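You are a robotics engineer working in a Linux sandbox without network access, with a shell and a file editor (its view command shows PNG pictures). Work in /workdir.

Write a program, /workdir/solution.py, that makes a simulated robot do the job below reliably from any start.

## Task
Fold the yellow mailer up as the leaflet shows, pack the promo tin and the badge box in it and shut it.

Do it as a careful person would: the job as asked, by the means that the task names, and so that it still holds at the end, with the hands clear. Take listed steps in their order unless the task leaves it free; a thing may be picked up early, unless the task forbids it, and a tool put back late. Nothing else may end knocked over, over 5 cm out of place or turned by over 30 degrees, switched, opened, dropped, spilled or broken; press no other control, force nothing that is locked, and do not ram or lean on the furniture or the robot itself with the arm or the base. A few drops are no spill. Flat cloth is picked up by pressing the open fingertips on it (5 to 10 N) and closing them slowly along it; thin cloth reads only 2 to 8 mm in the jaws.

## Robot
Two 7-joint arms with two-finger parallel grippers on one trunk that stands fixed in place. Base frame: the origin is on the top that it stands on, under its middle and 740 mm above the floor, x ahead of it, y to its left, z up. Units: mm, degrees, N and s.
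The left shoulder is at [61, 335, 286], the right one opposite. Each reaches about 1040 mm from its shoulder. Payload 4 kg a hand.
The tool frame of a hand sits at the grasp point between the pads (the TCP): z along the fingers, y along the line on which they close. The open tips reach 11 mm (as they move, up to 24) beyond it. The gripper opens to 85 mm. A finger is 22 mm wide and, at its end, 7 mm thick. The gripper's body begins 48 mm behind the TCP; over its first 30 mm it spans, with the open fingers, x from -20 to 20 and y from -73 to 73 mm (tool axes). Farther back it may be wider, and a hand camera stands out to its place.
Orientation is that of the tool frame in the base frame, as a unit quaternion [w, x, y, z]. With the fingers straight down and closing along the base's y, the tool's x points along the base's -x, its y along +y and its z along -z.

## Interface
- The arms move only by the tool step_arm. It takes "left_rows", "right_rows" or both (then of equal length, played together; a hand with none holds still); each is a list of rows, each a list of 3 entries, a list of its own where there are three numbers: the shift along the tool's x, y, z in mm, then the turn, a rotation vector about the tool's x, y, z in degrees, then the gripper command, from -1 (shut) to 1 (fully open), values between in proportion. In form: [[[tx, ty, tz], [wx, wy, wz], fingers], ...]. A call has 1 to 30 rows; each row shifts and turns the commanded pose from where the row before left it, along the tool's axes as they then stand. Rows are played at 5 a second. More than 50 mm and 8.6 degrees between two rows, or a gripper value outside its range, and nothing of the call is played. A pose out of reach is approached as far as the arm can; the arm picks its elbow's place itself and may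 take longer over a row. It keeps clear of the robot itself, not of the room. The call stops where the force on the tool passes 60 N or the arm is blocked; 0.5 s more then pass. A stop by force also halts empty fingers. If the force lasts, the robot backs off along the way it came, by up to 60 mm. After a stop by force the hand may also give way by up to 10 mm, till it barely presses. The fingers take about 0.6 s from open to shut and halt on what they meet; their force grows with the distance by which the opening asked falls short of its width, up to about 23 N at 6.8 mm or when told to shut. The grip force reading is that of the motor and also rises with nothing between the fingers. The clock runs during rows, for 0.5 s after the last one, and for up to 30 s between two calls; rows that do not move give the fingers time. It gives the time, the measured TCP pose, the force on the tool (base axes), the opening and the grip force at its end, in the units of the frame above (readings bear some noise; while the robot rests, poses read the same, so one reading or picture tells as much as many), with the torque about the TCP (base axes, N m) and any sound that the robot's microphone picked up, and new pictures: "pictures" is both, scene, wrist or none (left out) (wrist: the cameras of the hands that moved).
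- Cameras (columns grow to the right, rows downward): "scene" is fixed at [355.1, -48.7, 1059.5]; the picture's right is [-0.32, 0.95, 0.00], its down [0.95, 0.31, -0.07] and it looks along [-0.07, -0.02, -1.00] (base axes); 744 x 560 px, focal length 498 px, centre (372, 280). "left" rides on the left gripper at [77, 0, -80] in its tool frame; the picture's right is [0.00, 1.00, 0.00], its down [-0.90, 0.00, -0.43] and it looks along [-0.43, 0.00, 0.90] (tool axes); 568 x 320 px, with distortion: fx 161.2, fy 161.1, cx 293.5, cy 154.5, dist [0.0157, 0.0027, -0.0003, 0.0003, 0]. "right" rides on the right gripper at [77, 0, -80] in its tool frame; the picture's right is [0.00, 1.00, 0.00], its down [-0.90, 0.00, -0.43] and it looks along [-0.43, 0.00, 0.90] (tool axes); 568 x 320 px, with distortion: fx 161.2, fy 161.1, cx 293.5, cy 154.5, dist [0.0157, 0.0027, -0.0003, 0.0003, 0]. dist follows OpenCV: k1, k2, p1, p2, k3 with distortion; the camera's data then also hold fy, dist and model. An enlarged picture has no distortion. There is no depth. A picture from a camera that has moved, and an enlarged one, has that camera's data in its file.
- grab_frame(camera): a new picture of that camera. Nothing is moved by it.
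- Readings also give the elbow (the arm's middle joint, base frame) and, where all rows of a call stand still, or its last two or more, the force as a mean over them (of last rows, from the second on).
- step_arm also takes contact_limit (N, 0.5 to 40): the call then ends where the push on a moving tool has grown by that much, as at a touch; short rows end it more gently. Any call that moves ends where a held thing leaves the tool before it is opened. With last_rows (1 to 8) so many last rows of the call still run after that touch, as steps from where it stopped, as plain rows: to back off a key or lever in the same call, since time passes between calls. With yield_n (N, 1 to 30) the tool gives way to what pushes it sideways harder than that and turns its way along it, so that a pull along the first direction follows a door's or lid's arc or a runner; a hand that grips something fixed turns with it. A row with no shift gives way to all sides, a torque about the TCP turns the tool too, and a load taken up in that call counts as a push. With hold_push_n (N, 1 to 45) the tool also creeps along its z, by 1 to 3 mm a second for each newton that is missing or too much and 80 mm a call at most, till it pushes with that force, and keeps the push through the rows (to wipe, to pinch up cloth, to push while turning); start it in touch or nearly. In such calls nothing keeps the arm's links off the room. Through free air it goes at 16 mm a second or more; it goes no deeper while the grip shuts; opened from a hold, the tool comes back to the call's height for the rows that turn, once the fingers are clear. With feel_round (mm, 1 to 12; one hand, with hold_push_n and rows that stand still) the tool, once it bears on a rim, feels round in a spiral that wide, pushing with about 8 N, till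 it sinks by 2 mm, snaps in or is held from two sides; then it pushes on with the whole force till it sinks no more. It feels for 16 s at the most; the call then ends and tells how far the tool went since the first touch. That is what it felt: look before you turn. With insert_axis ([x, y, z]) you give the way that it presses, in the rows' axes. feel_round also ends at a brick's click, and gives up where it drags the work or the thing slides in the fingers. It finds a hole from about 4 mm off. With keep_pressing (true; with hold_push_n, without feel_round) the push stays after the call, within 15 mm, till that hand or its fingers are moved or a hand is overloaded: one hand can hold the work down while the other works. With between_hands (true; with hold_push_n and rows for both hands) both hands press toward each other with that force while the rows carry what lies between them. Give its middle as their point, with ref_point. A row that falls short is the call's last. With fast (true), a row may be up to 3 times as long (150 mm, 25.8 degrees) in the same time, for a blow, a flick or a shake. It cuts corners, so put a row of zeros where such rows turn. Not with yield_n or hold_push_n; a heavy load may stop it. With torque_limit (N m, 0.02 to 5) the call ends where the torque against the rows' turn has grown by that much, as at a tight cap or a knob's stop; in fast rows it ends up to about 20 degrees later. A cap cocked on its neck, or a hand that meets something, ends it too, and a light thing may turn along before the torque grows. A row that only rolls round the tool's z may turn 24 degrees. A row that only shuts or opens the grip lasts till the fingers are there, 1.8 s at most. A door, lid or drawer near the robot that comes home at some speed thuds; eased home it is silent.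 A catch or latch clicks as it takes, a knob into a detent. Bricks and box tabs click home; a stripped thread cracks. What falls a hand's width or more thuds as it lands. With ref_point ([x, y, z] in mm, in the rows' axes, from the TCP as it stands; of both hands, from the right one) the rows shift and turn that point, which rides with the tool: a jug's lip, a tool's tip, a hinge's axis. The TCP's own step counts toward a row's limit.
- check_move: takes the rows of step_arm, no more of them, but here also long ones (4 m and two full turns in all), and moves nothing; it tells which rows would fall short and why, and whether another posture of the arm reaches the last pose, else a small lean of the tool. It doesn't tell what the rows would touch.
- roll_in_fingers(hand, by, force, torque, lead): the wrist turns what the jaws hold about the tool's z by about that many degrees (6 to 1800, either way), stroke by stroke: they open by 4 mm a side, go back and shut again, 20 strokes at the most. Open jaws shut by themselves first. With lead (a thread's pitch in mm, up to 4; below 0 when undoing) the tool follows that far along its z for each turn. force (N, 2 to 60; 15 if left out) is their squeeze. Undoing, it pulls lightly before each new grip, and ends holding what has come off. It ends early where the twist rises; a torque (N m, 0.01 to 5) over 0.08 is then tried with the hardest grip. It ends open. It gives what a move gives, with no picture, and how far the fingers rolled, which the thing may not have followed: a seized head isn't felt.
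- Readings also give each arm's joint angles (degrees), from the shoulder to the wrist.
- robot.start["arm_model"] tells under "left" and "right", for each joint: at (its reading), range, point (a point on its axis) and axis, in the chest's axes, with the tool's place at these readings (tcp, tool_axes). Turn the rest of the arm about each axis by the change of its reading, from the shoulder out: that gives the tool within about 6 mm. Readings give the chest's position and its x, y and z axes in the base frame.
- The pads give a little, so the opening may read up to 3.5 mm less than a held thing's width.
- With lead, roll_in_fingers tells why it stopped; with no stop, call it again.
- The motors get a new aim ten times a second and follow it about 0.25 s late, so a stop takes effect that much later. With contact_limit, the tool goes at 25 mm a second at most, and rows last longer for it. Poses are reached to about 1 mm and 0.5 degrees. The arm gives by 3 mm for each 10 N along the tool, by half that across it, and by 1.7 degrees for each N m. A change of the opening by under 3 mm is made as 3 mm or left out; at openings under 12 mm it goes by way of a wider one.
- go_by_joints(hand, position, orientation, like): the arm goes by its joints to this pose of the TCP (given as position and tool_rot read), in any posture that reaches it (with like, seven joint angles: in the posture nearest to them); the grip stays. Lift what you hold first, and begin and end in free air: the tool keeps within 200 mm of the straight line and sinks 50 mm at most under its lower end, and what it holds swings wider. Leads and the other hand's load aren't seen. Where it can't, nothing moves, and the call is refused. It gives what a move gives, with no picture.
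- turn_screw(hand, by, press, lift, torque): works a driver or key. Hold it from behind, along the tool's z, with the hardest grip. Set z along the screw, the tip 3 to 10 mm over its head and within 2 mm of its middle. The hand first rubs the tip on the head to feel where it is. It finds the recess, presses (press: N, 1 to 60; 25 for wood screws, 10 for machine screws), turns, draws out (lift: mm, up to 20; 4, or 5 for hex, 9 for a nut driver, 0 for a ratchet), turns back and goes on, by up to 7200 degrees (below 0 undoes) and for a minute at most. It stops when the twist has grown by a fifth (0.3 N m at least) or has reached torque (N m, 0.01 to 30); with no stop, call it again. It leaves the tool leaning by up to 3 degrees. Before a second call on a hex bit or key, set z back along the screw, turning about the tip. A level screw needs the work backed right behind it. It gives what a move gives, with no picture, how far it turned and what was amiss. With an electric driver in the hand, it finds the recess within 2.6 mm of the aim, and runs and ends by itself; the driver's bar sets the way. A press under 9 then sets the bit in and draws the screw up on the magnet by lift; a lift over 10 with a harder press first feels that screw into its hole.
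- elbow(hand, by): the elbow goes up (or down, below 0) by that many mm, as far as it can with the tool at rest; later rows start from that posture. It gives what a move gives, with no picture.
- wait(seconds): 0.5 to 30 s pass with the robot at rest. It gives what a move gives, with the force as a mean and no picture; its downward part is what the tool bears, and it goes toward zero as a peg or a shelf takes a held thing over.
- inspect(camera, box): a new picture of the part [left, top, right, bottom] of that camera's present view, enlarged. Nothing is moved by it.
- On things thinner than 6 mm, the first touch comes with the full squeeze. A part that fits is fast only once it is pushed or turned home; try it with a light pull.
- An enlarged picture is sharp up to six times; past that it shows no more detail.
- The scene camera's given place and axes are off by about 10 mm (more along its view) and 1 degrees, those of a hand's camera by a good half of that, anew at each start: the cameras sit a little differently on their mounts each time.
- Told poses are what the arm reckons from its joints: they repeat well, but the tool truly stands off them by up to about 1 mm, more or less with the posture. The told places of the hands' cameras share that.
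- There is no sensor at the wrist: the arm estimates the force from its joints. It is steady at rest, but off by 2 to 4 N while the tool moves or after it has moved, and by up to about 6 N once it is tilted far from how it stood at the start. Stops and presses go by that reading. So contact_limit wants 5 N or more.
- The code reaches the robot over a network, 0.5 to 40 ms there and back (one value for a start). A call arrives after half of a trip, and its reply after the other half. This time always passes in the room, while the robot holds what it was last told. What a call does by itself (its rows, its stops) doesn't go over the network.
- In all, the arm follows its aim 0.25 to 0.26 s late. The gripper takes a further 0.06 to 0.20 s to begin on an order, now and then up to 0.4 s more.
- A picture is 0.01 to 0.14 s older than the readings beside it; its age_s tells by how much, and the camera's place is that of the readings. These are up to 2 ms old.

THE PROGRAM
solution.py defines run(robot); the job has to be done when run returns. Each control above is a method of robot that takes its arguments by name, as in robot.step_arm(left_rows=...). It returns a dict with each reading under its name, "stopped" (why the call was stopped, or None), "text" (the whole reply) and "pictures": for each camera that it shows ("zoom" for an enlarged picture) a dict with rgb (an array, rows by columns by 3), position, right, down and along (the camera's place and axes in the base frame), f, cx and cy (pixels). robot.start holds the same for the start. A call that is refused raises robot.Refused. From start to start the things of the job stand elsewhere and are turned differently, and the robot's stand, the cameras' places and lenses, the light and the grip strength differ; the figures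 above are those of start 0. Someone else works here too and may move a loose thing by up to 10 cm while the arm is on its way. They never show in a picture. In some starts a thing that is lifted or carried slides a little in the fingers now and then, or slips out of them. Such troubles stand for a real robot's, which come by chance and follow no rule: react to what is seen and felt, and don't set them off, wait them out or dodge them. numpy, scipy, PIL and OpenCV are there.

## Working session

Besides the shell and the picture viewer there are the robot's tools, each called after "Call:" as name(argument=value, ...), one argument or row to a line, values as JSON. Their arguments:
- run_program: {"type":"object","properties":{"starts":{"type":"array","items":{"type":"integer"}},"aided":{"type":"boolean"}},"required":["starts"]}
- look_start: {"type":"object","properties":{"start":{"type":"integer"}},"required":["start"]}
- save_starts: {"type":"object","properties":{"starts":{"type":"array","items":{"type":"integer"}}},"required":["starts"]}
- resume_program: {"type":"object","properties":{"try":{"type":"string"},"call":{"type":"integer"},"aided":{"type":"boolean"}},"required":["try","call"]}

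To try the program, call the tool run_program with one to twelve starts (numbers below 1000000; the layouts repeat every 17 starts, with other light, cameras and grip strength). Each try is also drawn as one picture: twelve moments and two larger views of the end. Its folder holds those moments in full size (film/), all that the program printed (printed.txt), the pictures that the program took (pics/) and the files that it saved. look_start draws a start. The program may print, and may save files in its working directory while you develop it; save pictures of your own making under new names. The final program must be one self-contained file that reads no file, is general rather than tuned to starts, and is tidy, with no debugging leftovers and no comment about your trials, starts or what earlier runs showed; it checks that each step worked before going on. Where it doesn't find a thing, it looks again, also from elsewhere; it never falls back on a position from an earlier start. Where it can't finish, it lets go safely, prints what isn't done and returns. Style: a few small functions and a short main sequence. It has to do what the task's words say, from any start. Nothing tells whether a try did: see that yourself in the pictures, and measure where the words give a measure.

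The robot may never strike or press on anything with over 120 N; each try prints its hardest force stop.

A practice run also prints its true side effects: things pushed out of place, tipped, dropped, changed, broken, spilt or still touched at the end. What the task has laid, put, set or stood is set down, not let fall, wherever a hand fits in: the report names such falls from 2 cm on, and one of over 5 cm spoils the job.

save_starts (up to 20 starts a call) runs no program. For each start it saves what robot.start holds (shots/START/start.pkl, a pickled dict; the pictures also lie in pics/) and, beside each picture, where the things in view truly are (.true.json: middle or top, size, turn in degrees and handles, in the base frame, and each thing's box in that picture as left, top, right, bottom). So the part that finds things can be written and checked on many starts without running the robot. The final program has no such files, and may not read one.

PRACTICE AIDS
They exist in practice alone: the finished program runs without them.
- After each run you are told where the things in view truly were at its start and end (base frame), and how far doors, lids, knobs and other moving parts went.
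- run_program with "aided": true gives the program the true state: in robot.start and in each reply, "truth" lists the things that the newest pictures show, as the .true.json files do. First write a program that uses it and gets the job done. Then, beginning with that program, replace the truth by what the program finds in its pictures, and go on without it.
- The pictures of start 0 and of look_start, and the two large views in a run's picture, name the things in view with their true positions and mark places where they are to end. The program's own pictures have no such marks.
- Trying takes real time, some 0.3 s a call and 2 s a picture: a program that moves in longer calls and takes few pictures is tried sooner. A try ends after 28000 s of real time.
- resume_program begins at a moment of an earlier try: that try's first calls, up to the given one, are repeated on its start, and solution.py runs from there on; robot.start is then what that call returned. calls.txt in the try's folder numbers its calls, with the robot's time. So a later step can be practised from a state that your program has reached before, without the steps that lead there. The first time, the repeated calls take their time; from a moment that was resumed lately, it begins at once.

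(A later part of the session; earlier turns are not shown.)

Call:
run_program(
  starts=[100,101,102,103,104,105],
)

```text
start 100: the program ran to its end; ended at 728 s after 319 calls; force stops 0; side effects: none; picture: runs/068_start100/film.png
truly, at the start (base frame, mm): yellow mailer middle [190.0, -41.0, 2.0], turned 70.0 degrees; promo tin middle [229.0, 286.0, 10.0], turned 167.0 degrees; yellow mailer inside top [186.0, -40.0, 3.0], turned 70.0 degrees; badge box middle [256.0, -267.0, 10.0], turned 95.0 degrees; yellow mailer right front ear middle [314.0, 37.0, 2.0], turned to -0.0 degrees (shut 90.0, open 0.0); yellow mailer right inner wall middle [258.0, 141.0, 2.0], turned to 0.0 degrees (shut 90.0, open 0.0); yellow mailer right wall top middle [246.0, 109.0, 2.0], turned to 0.0 degrees (shut 90.0, open 0.0); yellow mailer right outer wall middle [234.0, 76.0, 2.0], turned to -0.0 degrees (shut 90.0, open 0.0); yellow mailer front wall middle [275.0, -73.0, 2.0], turned to 0.0 degrees (shut 90.0, open 0.0); yellow mailer left front ear middle [233.0, -181.0, 2.0], turned to -0.0 degrees (shut 90.0, open 0.0); yellow mailer right back ear middle [147.0, 99.0, 2.0], turned to 0.0 degrees (shut 90.0, open 0.0)
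truly, at the end (base frame, mm): yellow mailer middle [287.0, 31.0, 2.0], turned -89.0 degrees; promo tin middle [282.0, 75.0, 13.0], turned 92.0 degrees; yellow mailer inside top [291.0, 31.0, 3.0], turned -89.0 degrees; badge box middle [289.0, -11.0, 13.0], turned -88.0 degrees; yellow mailer right wall top middle [289.0, -59.0, 64.0], turned to 93.1 degrees (shut 90.0, open 0.0); yellow mailer left wall top middle [285.0, 122.0, 64.0], turned to 92.0 degrees (shut 90.0, open 0.0); yellow mailer right outer wall middle [289.0, -62.0, 33.0], turned to 89.6 degrees (shut 90.0, open 0.0); yellow mailer left outer wall middle [284.0, 125.0, 33.0], turned to 89.6 degrees (shut 90.0, open 0.0); yellow mailer right lid wing middle [289.0, -50.0, 39.0], turned to 91.4 degrees (shut 90.0, open 0.0); yellow mailer left lid wing middle [285.0, 113.0, 39.0], turned to 91.5 degrees (shut 90.0, open 0.0); yellow mailer right back ear middle [321.0, -58.0, 31.0], turned to 89.5 degrees (shut 90.0, open 0.0); yellow mailer right inner wall middle [289.0, -55.0, 33.0], turned to 86.2 degrees (shut 90.0, open 0.0); yellow mailer left inner wall middle [285.0, 118.0, 33.0], turned to 87.3 degrees (shut 90.0, open 0.0); yellow mailer lid middle [287.0, 31.0, 62.0], turned to 91.1 degrees (shut 90.0, open 0.0); yellow mailer back wall middle [345.0, 33.0, 33.0], turned to 91.1 degrees (shut 90.0, open 0.0); yellow mailer tuck flap middle [230.0, 30.0, 32.0], turned to 88.4 degrees (shut 90.0, open 0.0)
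truly, parts that move: yellow mailer right front ear turns from 90 (shut) to 0 (open) degrees: -0 at the start, -0 to 171.6 on the way, 89.5 at the end; yellow mailer right inner wall turns from 90 (shut) to 0 (open) degrees: 0 at the start, 0 to 99.5 on the way, 86.2 at the end; yellow mailer right wall top turns from 90 (shut) to 0 (open) degrees: 0 at the start, 0 to 94.2 on the way, 93.1 at the end; yellow mailer right outer wall turns from 90 (shut) to 0 (open) degrees: -0 at the start, -0.1 to 102.5 on the way, 89.6 at the end; yellow mailer front wall turns from 90 (shut) to 0 (open) degrees: 0 at the start, 0 to 114.5 on the way, 89.3 at the end; yellow mailer left front ear turns from 90 (shut) to 0 (open) degrees: -0 at the start, -3.4 to 171.9 on the way, 89.5 at the end; yellow mailer right back ear turns from 90 (shut) to 0 (open) degrees: 0 at the start, 0 to 163.3 on the way, 89.5 at the end; yellow mailer left outer wall turns from 90 (shut) to 0 (open) degrees: -0 at the start, -0.1 to 102.6 on the way, 89.6 at the end
The mailer is folded, packed and shut.

start 101: the program ran to its end; ended at 738 s after 333 calls; force stops 0; side effects: none; picture: runs/068_start101/film.png
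truly, at the start (base frame, mm): yellow mailer middle [259.0, -62.0, 2.0], turned 126.0 degrees; promo tin middle [272.0, 308.0, 10.0], turned 71.0 degrees; yellow mailer inside top [256.0, -64.0, 3.0], turned 126.0 degrees; badge box middle [172.0, -359.0, 10.0], turned 147.0 degrees; yellow mailer left inner wall middle [372.0, -220.0, 2.0], turned to 0.0 degrees (shut 90.0, open 0.0); yellow mailer left wall top middle [352.0, -192.0, 2.0], turned to 0.0 degrees (shut 90.0, open 0.0); yellow mailer left outer wall middle [332.0, -164.0, 2.0], turned to -0.0 degrees (shut 90.0, open 0.0); yellow mailer left front ear middle [399.0, -105.0, 2.0], turned to -0.0 degrees (shut 90.0, open 0.0); yellow mailer front wall middle [332.0, -10.0, 2.0], turned to 0.0 degrees (shut 90.0, open 0.0); yellow mailer left back ear middle [254.0, -208.0, 2.0], turned to 0.0 degrees (shut 90.0, open 0.0); yellow mailer left lid wing middle [174.0, -253.0, 2.0], turned to 0.0 degrees (shut 90.0, open 0.0); yellow mailer right front ear middle [264.0, 84.0, 2.0], turned to -0.0 degrees (shut 90.0, open 0.0)
truly, at the end (base frame, mm): yellow mailer middle [333.0, -17.0, 2.0], turned -89.0 degrees; promo tin middle [331.0, 27.0, 13.0], turned -88.0 degrees; yellow mailer inside top [337.0, -17.0, 3.0], turned -89.0 degrees; badge box middle [336.0, -59.0, 13.0], turned -87.0 degrees; yellow mailer left wall top middle [331.0, 73.0, 65.0], turned to 90.9 degrees (shut 90.0, open 0.0); yellow mailer right wall top middle [335.0, -107.0, 64.0], turned to 92.9 degrees (shut 90.0, open 0.0); yellow mailer left outer wall middle [331.0, 77.0, 33.0], turned to 89.6 degrees (shut 90.0, open 0.0); yellow mailer right outer wall middle [335.0, -111.0, 33.0], turned to 89.6 degrees (shut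 90.0, open 0.0); yellow mailer right lid wing middle [336.0, -99.0, 39.0], turned to 90.8 degrees (shut 90.0, open 0.0); yellow mailer left lid wing middle [332.0, 65.0, 39.0], turned to 91.0 degrees (shut 90.0, open 0.0); yellow mailer right back ear middle [367.0, -106.0, 31.0], turned to 89.5 degrees (shut 90.0, open 0.0); yellow mailer left inner wall middle [331.0, 69.0, 33.0], turned to 88.5 degrees (shut 90.0, open 0.0); yellow mailer right inner wall middle [335.0, -103.0, 33.0], turned to 86.5 degrees (shut 90.0, open 0.0); yellow mailer lid middle [334.0, -17.0, 62.0], turned to 91.1 degrees (shut 90.0, open 0.0); green patch lead middle [293.0, 390.0, 3.0]; yellow mailer back wall middle [392.0, -16.0, 33.0], turned to 91.1 degrees (shut 90.0, open 0.0)
truly, parts that move: yellow mailer left inner wall turns from 90 (shut) to 0 (open) degrees: 0 at the start, 0 to 101.6 on the way, 88.5 at the end; yellow mailer left wall top turns from 90 (shut) to 0 (open) degrees: 0 at the start, -0.2 to 92 on the way, 90.9 at the end; yellow mailer left outer wall turns from 90 (shut) to 0 (open) degrees: -0 at the start, -0.1 to 100 on the way, 89.6 at the end; yellow mailer left front ear turns from 90 (shut) to 0 (open) degrees: -0 at the start, -0 to 172 on the way, 89.5 at the end; yellow mailer front wall turns from 90 (shut) to 0 (open) degrees: 0 at the start, 0 to 112.5 on the way, 89.3 at the end; yellow mailer left back ear turns from 90 (shut) to 0 (open) degrees: 0 at the start, 0 to 160.5 on the way, 89.5 at the end; yellow mailer left lid wing turns from 90 (shut) to 0 (open) degrees: 0 at the start, -1.3 to 172 on the way, 91 at the end; yellow mailer right front ear turns from 90 (shut) to 0 (open) degrees: -0 at the start, -0 to 172 on the way, 89.5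 at the end
The mailer is folded, packed and shut.

start 102: the program ran to its end; ended at 745 s after 335 calls; force stops 0; side effects: none; picture: runs/068_start102/film.png
truly, at the start (base frame, mm): yellow mailer middle [261.0, -49.0, 2.0], turned 74.0 degrees; promo tin middle [220.0, 252.0, 10.0], turned -65.0 degrees; yellow mailer inside top [257.0, -48.0, 3.0], turned 74.0 degrees; badge box middle [319.0, -318.0, 10.0], turned 88.0 degrees; yellow mailer right front ear middle [379.0, 38.0, 2.0], turned to -0.0 degrees (shut 90.0, open 0.0); yellow mailer right inner wall middle [315.0, 137.0, 2.0], turned to 0.0 degrees (shut 90.0, open 0.0); yellow mailer right wall top middle [305.0, 105.0, 2.0], turned to 0.0 degrees (shut 90.0, open 0.0); yellow mailer right outer wall middle [296.0, 71.0, 2.0], turned to -0.0 degrees (shut 90.0, open 0.0); yellow mailer front wall middle [348.0, -74.0, 2.0], turned to 0.0 degrees (shut 90.0, open 0.0); yellow mailer right back ear middle [207.0, 87.0, 2.0], turned to 0.0 degrees (shut 90.0, open 0.0); yellow mailer left front ear middle [315.0, -185.0, 2.0], turned to -0.0 degrees (shut 90.0, open 0.0); yellow mailer back wall middle [174.0, -24.0, 2.0], turned to -0.0 degrees (shut 90.0, open 0.0); green patch lead middle [293.0, 390.0, 3.0]; yellow mailer left wall top middle [217.0, -203.0, 2.0], turned to 0.0 degrees (shut 90.0, open 0.0); yellow mailer left outer wall middle [226.0, -169.0, 2.0], turned to -0.0 degrees (shut 90.0, open 0.0); yellow mailer left inner wall middle [207.0, -236.0, 2.0], turned to 0.0 degrees (shut 90.0, open 0.0)
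truly, at the end (base frame, mm): yellow mailer middle [330.0, 3.0, 2.0], turned -89.0 degrees; promo tin middle [331.0, 49.0, 13.0], turned 89.0 degrees; yellow mailer inside top [334.0, 3.0, 3.0], turned -89.0 degrees; badge box middle [332.0, -40.0, 13.0], turned -89.0 degrees; yellow mailer left wall top middle [329.0, 94.0, 64.0], turned to 92.3 degrees (shut 90.0, open 0.0); yellow mailer right wall top middle [331.0, -87.0, 64.0], turned to 92.4 degrees (shut 90.0, open 0.0); yellow mailer left outer wall middle [329.0, 97.0, 33.0], turned to 89.6 degrees (shut 90.0, open 0.0); yellow mailer right outer wall middle [331.0, -90.0, 33.0], turned to 89.6 degrees (shut 90.0, open 0.0); yellow mailer left lid wing middle [330.0, 85.0, 39.0], turned to 91.4 degrees (shut 90.0, open 0.0); yellow mailer right lid wing middle [332.0, -78.0, 39.0], turned to 91.1 degrees (shut 90.0, open 0.0); yellow mailer right back ear middle [363.0, -86.0, 31.0], turned to 89.5 degrees (shut 90.0, open 0.0); yellow mailer left inner wall middle [329.0, 90.0, 33.0], turned to 87.1 degrees (shut 90.0, open 0.0); yellow mailer right inner wall middle [331.0, -83.0, 33.0], turned to 87.0 degrees (shut 90.0, open 0.0); yellow mailer lid middle [331.0, 3.0, 62.0], turned to 91.2 degrees (shut 90.0, open 0.0); green patch lead middle [293.0, 390.0, 3.0]; yellow mailer back wall middle [389.0, 4.0, 33.0], turned to 91.0 degrees (shut 90.0, open 0.0)
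truly, parts that move: yellow mailer right front ear turns from 90 (shut) to 0 (open) degrees: -0 at the start, -0 to 172 on the way, 89.5 at the end; yellow mailer right inner wall turns from 90 (shut) to 0 (open) degrees: 0 at the start, 0 to 108.9 on the way, 87 at the end; yellow mailer right wall top turns from 90 (shut) to 0 (open) degrees: 0 at the start, 0 to 94.2 on the way, 92.4 at the end; yellow mailer right outer wall turns from 90 (shut) to 0 (open) degrees: -0 at the start, -0.1 to 103.4 on the way, 89.6 at the end; yellow mailer front wall turns from 90 (shut) to 0 (open) degrees: 0 at the start, 0 to 117.4 on the way, 89.3 at the end; yellow mailer right back ear turns from 90 (shut) to 0 (open) degrees: 0 at the start, 0 to 162.7 on the way, 89.5 at the end; yellow mailer left front ear turns from 90 (shut) to 0 (open) degrees: -0 at the start, -0 to 172 on the way, 89.5 at the end; yellow mailer back wall turns from 90 (shut) to 0 (open) degrees: -0 at the start, -0.1 to 106.6 on the way, 91 at the end
The mailer is folded, packed and shut.

start 103: the program ran to its end; ended at 743 s after 336 calls; force stops 0; side effects: none; picture: runs/068_start103/film.png
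truly, at the start (base frame, mm): yellow mailer middle [256.0, -76.0, 2.0], turned 85.0 degrees; promo tin middle [302.0, 264.0, 10.0], turned -86.0 degrees; yellow mailer inside top [252.0, -76.0, 3.0], turned 85.0 degrees; badge box middle [233.0, -392.0, 10.0], turned -118.0 degrees; yellow mailer right front ear middle [354.0, 32.0, 2.0], turned to -0.0 degrees (shut 90.0, open 0.0); yellow mailer front wall middle [346.0, -84.0, 2.0], turned to 0.0 degrees (shut 90.0, open 0.0); yellow mailer right outer wall middle [266.0, 48.0, 2.0], turned to -0.0 degrees (shut 90.0, open 0.0); yellow mailer right wall top middle [269.0, 83.0, 2.0], turned to 0.0 degrees (shut 90.0, open 0.0); yellow mailer right inner wall middle [272.0, 117.0, 2.0], turned to 0.0 degrees (shut 90.0, open 0.0); yellow mailer left front ear middle [335.0, -200.0, 2.0], turned to -0.0 degrees (shut 90.0, open 0.0); yellow mailer left inner wall middle [239.0, -270.0, 2.0], turned to 0.0 degrees (shut 90.0, open 0.0); yellow mailer left wall top middle [242.0, -236.0, 2.0], turned to 0.0 degrees (shut 90.0, open 0.0); yellow mailer left outer wall middle [245.0, -201.0, 2.0], turned to -0.0 degrees (shut 90.0, open 0.0); yellow mailer right back ear middle [177.0, 47.0, 2.0], turned to 0.0 degrees (shut 90.0, open 0.0); yellow mailer back wall middle [165.0, -69.0, 2.0], turned to -0.0 degrees (shut 90.0, open 0.0); yellow mailer left back ear middle [157.0, -185.0, 2.0], turned to 0.0 degrees (shut 90.0, open 0.0)
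truly, at the end (base frame, mm): yellow mailer middle [329.0, -57.0, 2.0], turned -89.0 degrees; promo tin middle [327.0, -14.0, 13.0], turned 91.0 degrees; yellow mailer inside top [333.0, -57.0, 3.0], turned -89.0 degrees; badge box middle [330.0, -99.0, 13.0], turned 92.0 degrees; yellow mailer left wall top middle [327.0, 33.0, 64.0], turned to 91.6 degrees (shut 90.0, open 0.0); yellow mailer right wall top middle [331.0, -147.0, 64.0], turned to 91.8 degrees (shut 90.0, open 0.0); yellow mailer left outer wall middle [327.0, 36.0, 33.0], turned to 89.6 degrees (shut 90.0, open 0.0); yellow mailer right outer wall middle [331.0, -151.0, 33.0], turned to 89.6 degrees (shut 90.0, open 0.0); yellow mailer left lid wing middle [328.0, 24.0, 39.0], turned to 91.1 degrees (shut 90.0, open 0.0); yellow mailer right lid wing middle [331.0, -139.0, 39.0], turned to 91.1 degrees (shut 90.0, open 0.0); yellow mailer left inner wall middle [327.0, 29.0, 33.0], turned to 87.7 degrees (shut 90.0, open 0.0); yellow mailer right back ear middle [363.0, -146.0, 31.0], turned to 89.5 degrees (shut 90.0, open 0.0); yellow mailer right inner wall middle [331.0, -143.0, 33.0], turned to 87.6 degrees (shut 90.0, open 0.0); yellow mailer lid middle [329.0, -57.0, 62.0], turned to 91.2 degrees (shut 90.0, open 0.0); yellow mailer back wall middle [387.0, -56.0, 33.0], turned to 91.0 degrees (shut 90.0, open 0.0); yellow mailer tuck flap middle [272.0, -58.0, 32.0], turned to 88.4 degrees (shut 90.0, open 0.0)
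truly, parts that move: yellow mailer right front ear turns from 90 (shut) to 0 (open) degrees: -0 at the start, -0 to 171.8 on the way, 89.5 at the end; yellow mailer front wall turns from 90 (shut) to 0 (open) degrees: 0 at the start, 0 to 116.7 on the way, 89.3 at the end; yellow mailer right outer wall turns from 90 (shut) to 0 (open) degrees: -0 at the start, -0.1 to 103.4 on the way, 89.6 at the end; yellow mailer right wall top turns from 90 (shut) to 0 (open) degrees: 0 at the start, 0 to 94.2 on the way, 91.8 at the end; yellow mailer right inner wall turns from 90 (shut) to 0 (open) degrees: 0 at the start, 0 to 110 on the way, 87.6 at the end; yellow mailer left front ear turns from 90 (shut) to 0 (open) degrees: -0 at the start, -0 to 172 on the way, 89.5 at the end; yellow mailer left inner wall turns from 90 (shut) to 0 (open) degrees: 0 at the start, 0 to 110.6 on the way, 87.7 at the end; yellow mailer left wall top turns from 90 (shut) to 0 (open) degrees: 0 at the start, 0 to 93.8 on the way, 91.6 at the end
The mailer is folded, packed and shut.

start 104: the program ran to its end; ended at 746 s after 329 calls; force stops 0; side effects: none; picture: runs/068_start104/film.png
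truly, at the start (base frame, mm): yellow mailer middle [219.0, -54.0, 2.0], turned 86.0 degrees; promo tin middle [182.0, 254.0, 10.0], turned -111.0 degrees; yellow mailer inside top [215.0, -54.0, 3.0], turned 86.0 degrees; badge box middle [271.0, -344.0, 10.0], turned -126.0 degrees; yellow mailer right front ear middle [316.0, 56.0, 2.0], turned to -0.0 degrees (shut 90.0, open 0.0); yellow mailer right inner wall middle [233.0, 140.0, 2.0], turned to 0.0 degrees (shut 90.0, open 0.0); yellow mailer right wall top middle [231.0, 106.0, 2.0], turned to 0.0 degrees (shut 90.0, open 0.0); yellow mailer right outer wall middle [228.0, 71.0, 2.0], turned to -0.0 degrees (shut 90.0, open 0.0); yellow mailer front wall middle [309.0, -60.0, 2.0], turned to 0.0 degrees (shut 90.0, open 0.0); yellow mailer left front ear middle [299.0, -176.0, 2.0], turned to -0.0 degrees (shut 90.0, open 0.0); yellow mailer left inner wall middle [205.0, -247.0, 2.0], turned to 0.0 degrees (shut 90.0, open 0.0); yellow mailer left wall top middle [207.0, -213.0, 2.0], turned to 0.0 degrees (shut 90.0, open 0.0); yellow mailer left outer wall middle [210.0, -178.0, 2.0], turned to -0.0 degrees (shut 90.0, open 0.0); yellow mailer right back ear middle [138.0, 69.0, 2.0], turned to 0.0 degrees (shut 90.0, open 0.0)
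truly, at the end (base frame, mm): yellow mailer middle [288.0, -17.0, 2.0], turned -88.0 degrees; promo tin middle [284.0, 26.0, 13.0], turned 92.0 degrees; yellow mailer inside top [292.0, -17.0, 3.0], turned -88.0 degrees; badge box middle [289.0, -59.0, 13.0], turned 91.0 degrees; yellow mailer left wall top middle [285.0, 73.0, 64.0], turned to 92.6 degrees (shut 90.0, open 0.0); yellow mailer right wall top middle [290.0, -107.0, 64.0], turned to 92.7 degrees (shut 90.0, open 0.0); yellow mailer left outer wall middle [285.0, 76.0, 33.0], turned to 89.6 degrees (shut 90.0, open 0.0); yellow mailer right outer wall middle [290.0, -111.0, 33.0], turned to 89.6 degrees (shut 90.0, open 0.0); yellow mailer left lid wing middle [286.0, 64.0, 39.0], turned to 91.7 degrees (shut 90.0, open 0.0); yellow mailer right lid wing middle [291.0, -98.0, 39.0], turned to 91.6 degrees (shut 90.0, open 0.0); yellow mailer right back ear middle [322.0, -106.0, 31.0], turned to 89.5 degrees (shut 90.0, open 0.0); yellow mailer left inner wall middle [285.0, 69.0, 33.0], turned to 86.8 degrees (shut 90.0, open 0.0); yellow mailer right inner wall middle [290.0, -103.0, 33.0], turned to 86.7 degrees (shut 90.0, open 0.0); yellow mailer lid middle [288.0, -17.0, 62.0], turned to 91.2 degrees (shut 90.0, open 0.0); yellow mailer back wall middle [346.0, -15.0, 33.0], turned to 91.0 degrees (shut 90.0, open 0.0); yellow mailer tuck flap middle [231.0, -19.0, 32.0], turned to 88.4 degrees (shut 90.0, open 0.0)
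truly, parts that move: yellow mailer right front ear turns from 90 (shut) to 0 (open) degrees: -0 at the start, -0 to 172 on the way, 89.5 at the end; yellow mailer right inner wall turns from 90 (shut) to 0 (open) degrees: 0 at the start, 0 to 101.7 on the way, 86.7 at the end; yellow mailer right wall top turns from 90 (shut) to 0 (open) degrees: 0 at the start, 0 to 94.2 on the way, 92.7 at the end; yellow mailer right outer wall turns from 90 (shut) to 0 (open) degrees: -0 at the start, -0.1 to 104.6 on the way, 89.6 at the end; yellow mailer front wall turns from 90 (shut) to 0 (open) degrees: 0 at the start, 0 to 115.3 on the way, 89.3 at the end; yellow mailer left front ear turns from 90 (shut) to 0 (open) degrees: -0 at the start, -0 to 172 on the way, 89.5 at the end; yellow mailer left inner wall turns from 90 (shut) to 0 (open) degrees: 0 at the start, 0 to 103.4 on the way, 86.8 at the end; yellow mailer left wall top turns from 90 (shut) to 0 (open) degrees: 0 at the start, 0 to 94 on the way, 92.6 at the end
The mailer is folded, packed and shut.

start 105: the program ran to its end; ended at 747 s after 330 calls; force stops 0; side effects: none; picture: runs/068_start105/film.png
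truly, at the start (base frame, mm): yellow mailer middle [228.0, -77.0, 2.0], turned 103.0 degrees; promo tin middle [152.0, 239.0, 10.0], turned -137.0 degrees; yellow mailer inside top [224.0, -78.0, 3.0], turned 103.0 degrees; badge box middle [205.0, -372.0, 10.0], turned -47.0 degrees; yellow mailer front wall middle [316.0, -56.0, 2.0], turned to 0.0 degrees (shut 90.0, open 0.0); yellow mailer left inner wall middle [273.0, -266.0, 2.0], turned to 0.0 degrees (shut 90.0, open 0.0); yellow mailer right front ear middle [288.0, 57.0, 2.0], turned to -0.0 degrees (shut 90.0, open 0.0); yellow mailer left wall top middle [265.0, -232.0, 2.0], turned to 0.0 degrees (shut 90.0, open 0.0); yellow mailer left front ear middle [342.0, -169.0, 2.0], turned to -0.0 degrees (shut 90.0, open 0.0); yellow mailer left outer wall middle [257.0, -198.0, 2.0], turned to -0.0 degrees (shut 90.0, open 0.0); yellow mailer right outer wall middle [199.0, 45.0, 2.0], turned to -0.0 degrees (shut 90.0, open 0.0)
truly, at the end (base frame, mm): yellow mailer middle [331.0, -20.0, 2.0], turned -89.0 degrees; promo tin middle [329.0, 23.0, 13.0], turned 91.0 degrees; yellow mailer inside top [335.0, -20.0, 3.0], turned -89.0 degrees; badge box middle [334.0, -64.0, 13.0], turned 91.0 degrees; yellow mailer left wall top middle [329.0, 70.0, 64.0], turned to 92.5 degrees (shut 90.0, open 0.0); yellow mailer right wall top middle [333.0, -111.0, 64.0], turned to 92.1 degrees (shut 90.0, open 0.0); yellow mailer left outer wall middle [329.0, 73.0, 33.0], turned to 89.6 degrees (shut 90.0, open 0.0); yellow mailer right outer wall middle [333.0, -114.0, 33.0], turned to 89.6 degrees (shut 90.0, open 0.0); yellow mailer left lid wing middle [330.0, 61.0, 39.0], turned to 91.2 degrees (shut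 90.0, open 0.0); yellow mailer right lid wing middle [334.0, -102.0, 39.0], turned to 92.0 degrees (shut 90.0, open 0.0); yellow mailer right back ear middle [365.0, -110.0, 31.0], turned to 89.5 degrees (shut 90.0, open 0.0); yellow mailer left inner wall middle [329.0, 66.0, 33.0], turned to 86.9 degrees (shut 90.0, open 0.0); yellow mailer right inner wall middle [333.0, -107.0, 33.0], turned to 87.3 degrees (shut 90.0, open 0.0); yellow mailer lid middle [332.0, -20.0, 62.0], turned to 91.2 degrees (shut 90.0, open 0.0); yellow mailer back wall middle [390.0, -19.0, 33.0], turned to 91.0 degrees (shut 90.0, open 0.0); green patch lead middle [293.0, 390.0, 3.0]
truly, parts that move: yellow mailer front wall turns from 90 (shut) to 0 (open) degrees: 0 at the start, 0 to 115.2 on the way, 89.3 at the end; yellow mailer left inner wall turns from 90 (shut) to 0 (open) degrees: 0 at the start, 0 to 109.7 on the way, 86.9 at the end; yellow mailer right front ear turns from 90 (shut) to 0 (open) degrees: -0 at the start, -0 to 172 on the way, 89.5 at the end; yellow mailer left wall top turns from 90 (shut) to 0 (open) degrees: 0 at the start, 0 to 94.1 on the way, 92.5 at the end; yellow mailer left front ear turns from 90 (shut) to 0 (open) degrees: -0 at the start, -0 to 172 on the way, 89.5 at the end; yellow mailer left outer wall turns from 90 (shut) to 0 (open) degrees: -0 at the start, -0.1 to 104.9 on the way, 89.6 at the end; yellow mailer right outer wall turns from 90 (shut) to 0 (open) degrees: -0 at the start, -0.1 to 104.5 on the way, 89.6 at the end; yellow mailer right inner wall turns from 90 (shut) to 0 (open) degrees: 0 at the start, 0 to 110.1 on the way, 87.3 at the end
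The mailer is folded, packed and shut.
```

```bash
cd /workdir && ls && wc -l solution.py && ls runs | tail -10 && cmp solution.py old/v068/solution.py; ls old/v068
```

```text
blank.npy
br.py
brief.sh
ex.sh
exp.py
geo.py
hand.py
iss.sh
kin.py
last.sh
lib.py
log.txt
mk.sh
mkexp.sh
mont.py
old
ov.py
pics
rect.py
runs
sheet.py
shots
slips.py
solution.py
src
start0
steps.py
steps_v1.py
top.py
vt.py
vt10.py
vt11.py
vt2.py
vt3.py
vt4.py
vt5.py
vt6.py
vt7.py
vt8.py
vt9.py
1277 solution.py
065_start62
065_start66
066_start51
067_start51
068_start100
068_start101
068_start102
068_start103
068_start104
068_start105
a_arms.py
b_look.py
b_plan.py
b_see.py
c_steps.py
d_job.py
exp.py
z_dev.pycmp: old/v068/solution.py: No such file or directory
```

View /workdir/runs/068_start100/film.png

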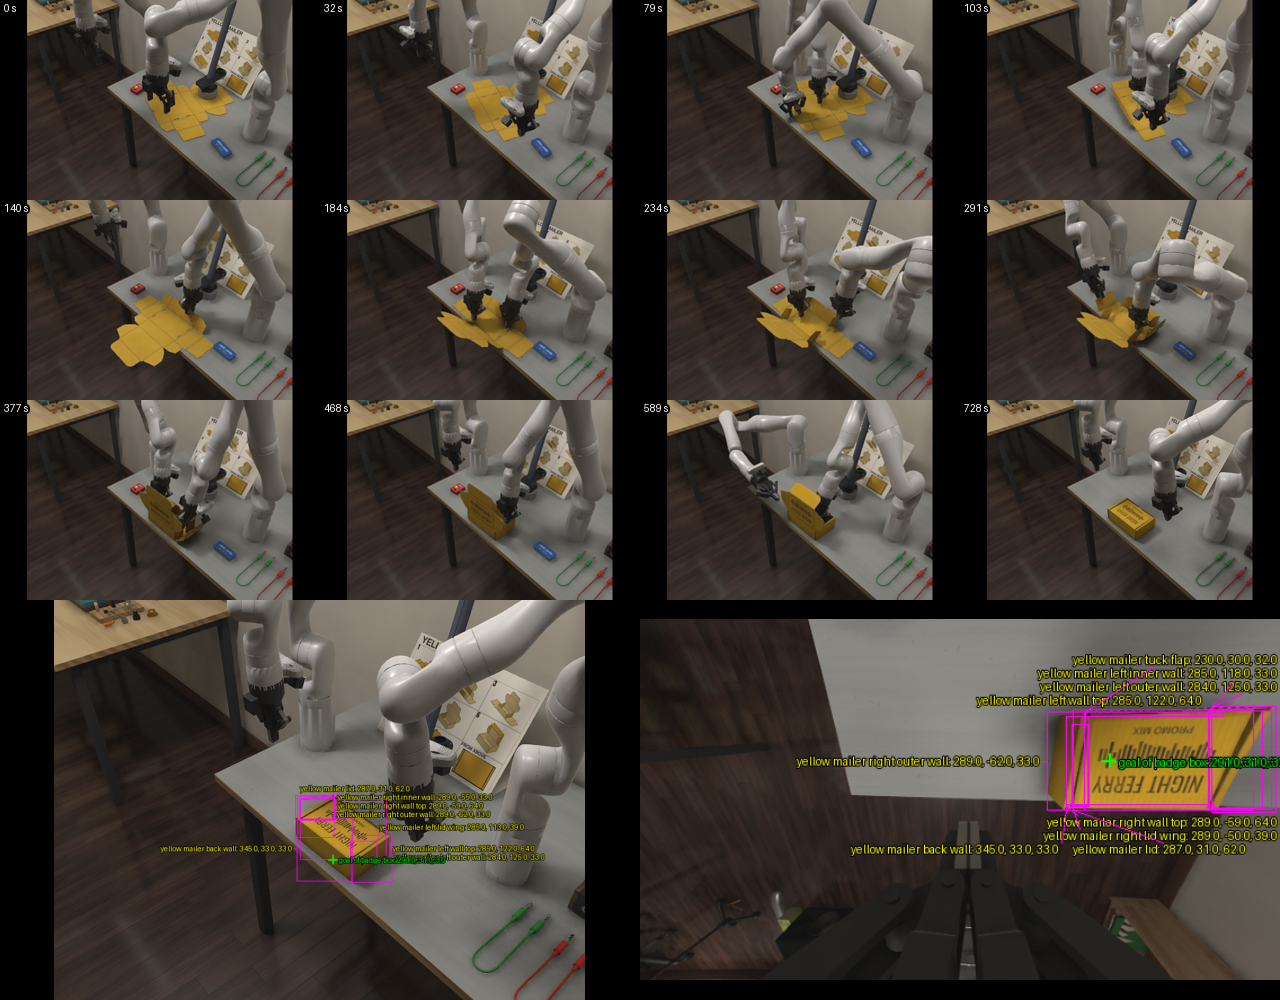

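```bash
cd /workdir && cp solution.py old/v068/solution_final.py && md5sum solution.py && grep -nE "open\(|pickle|truth|debug" solution.py | head
```

```text
e3582bbbca5fb249773925994cf8f7c0  solution.py
```

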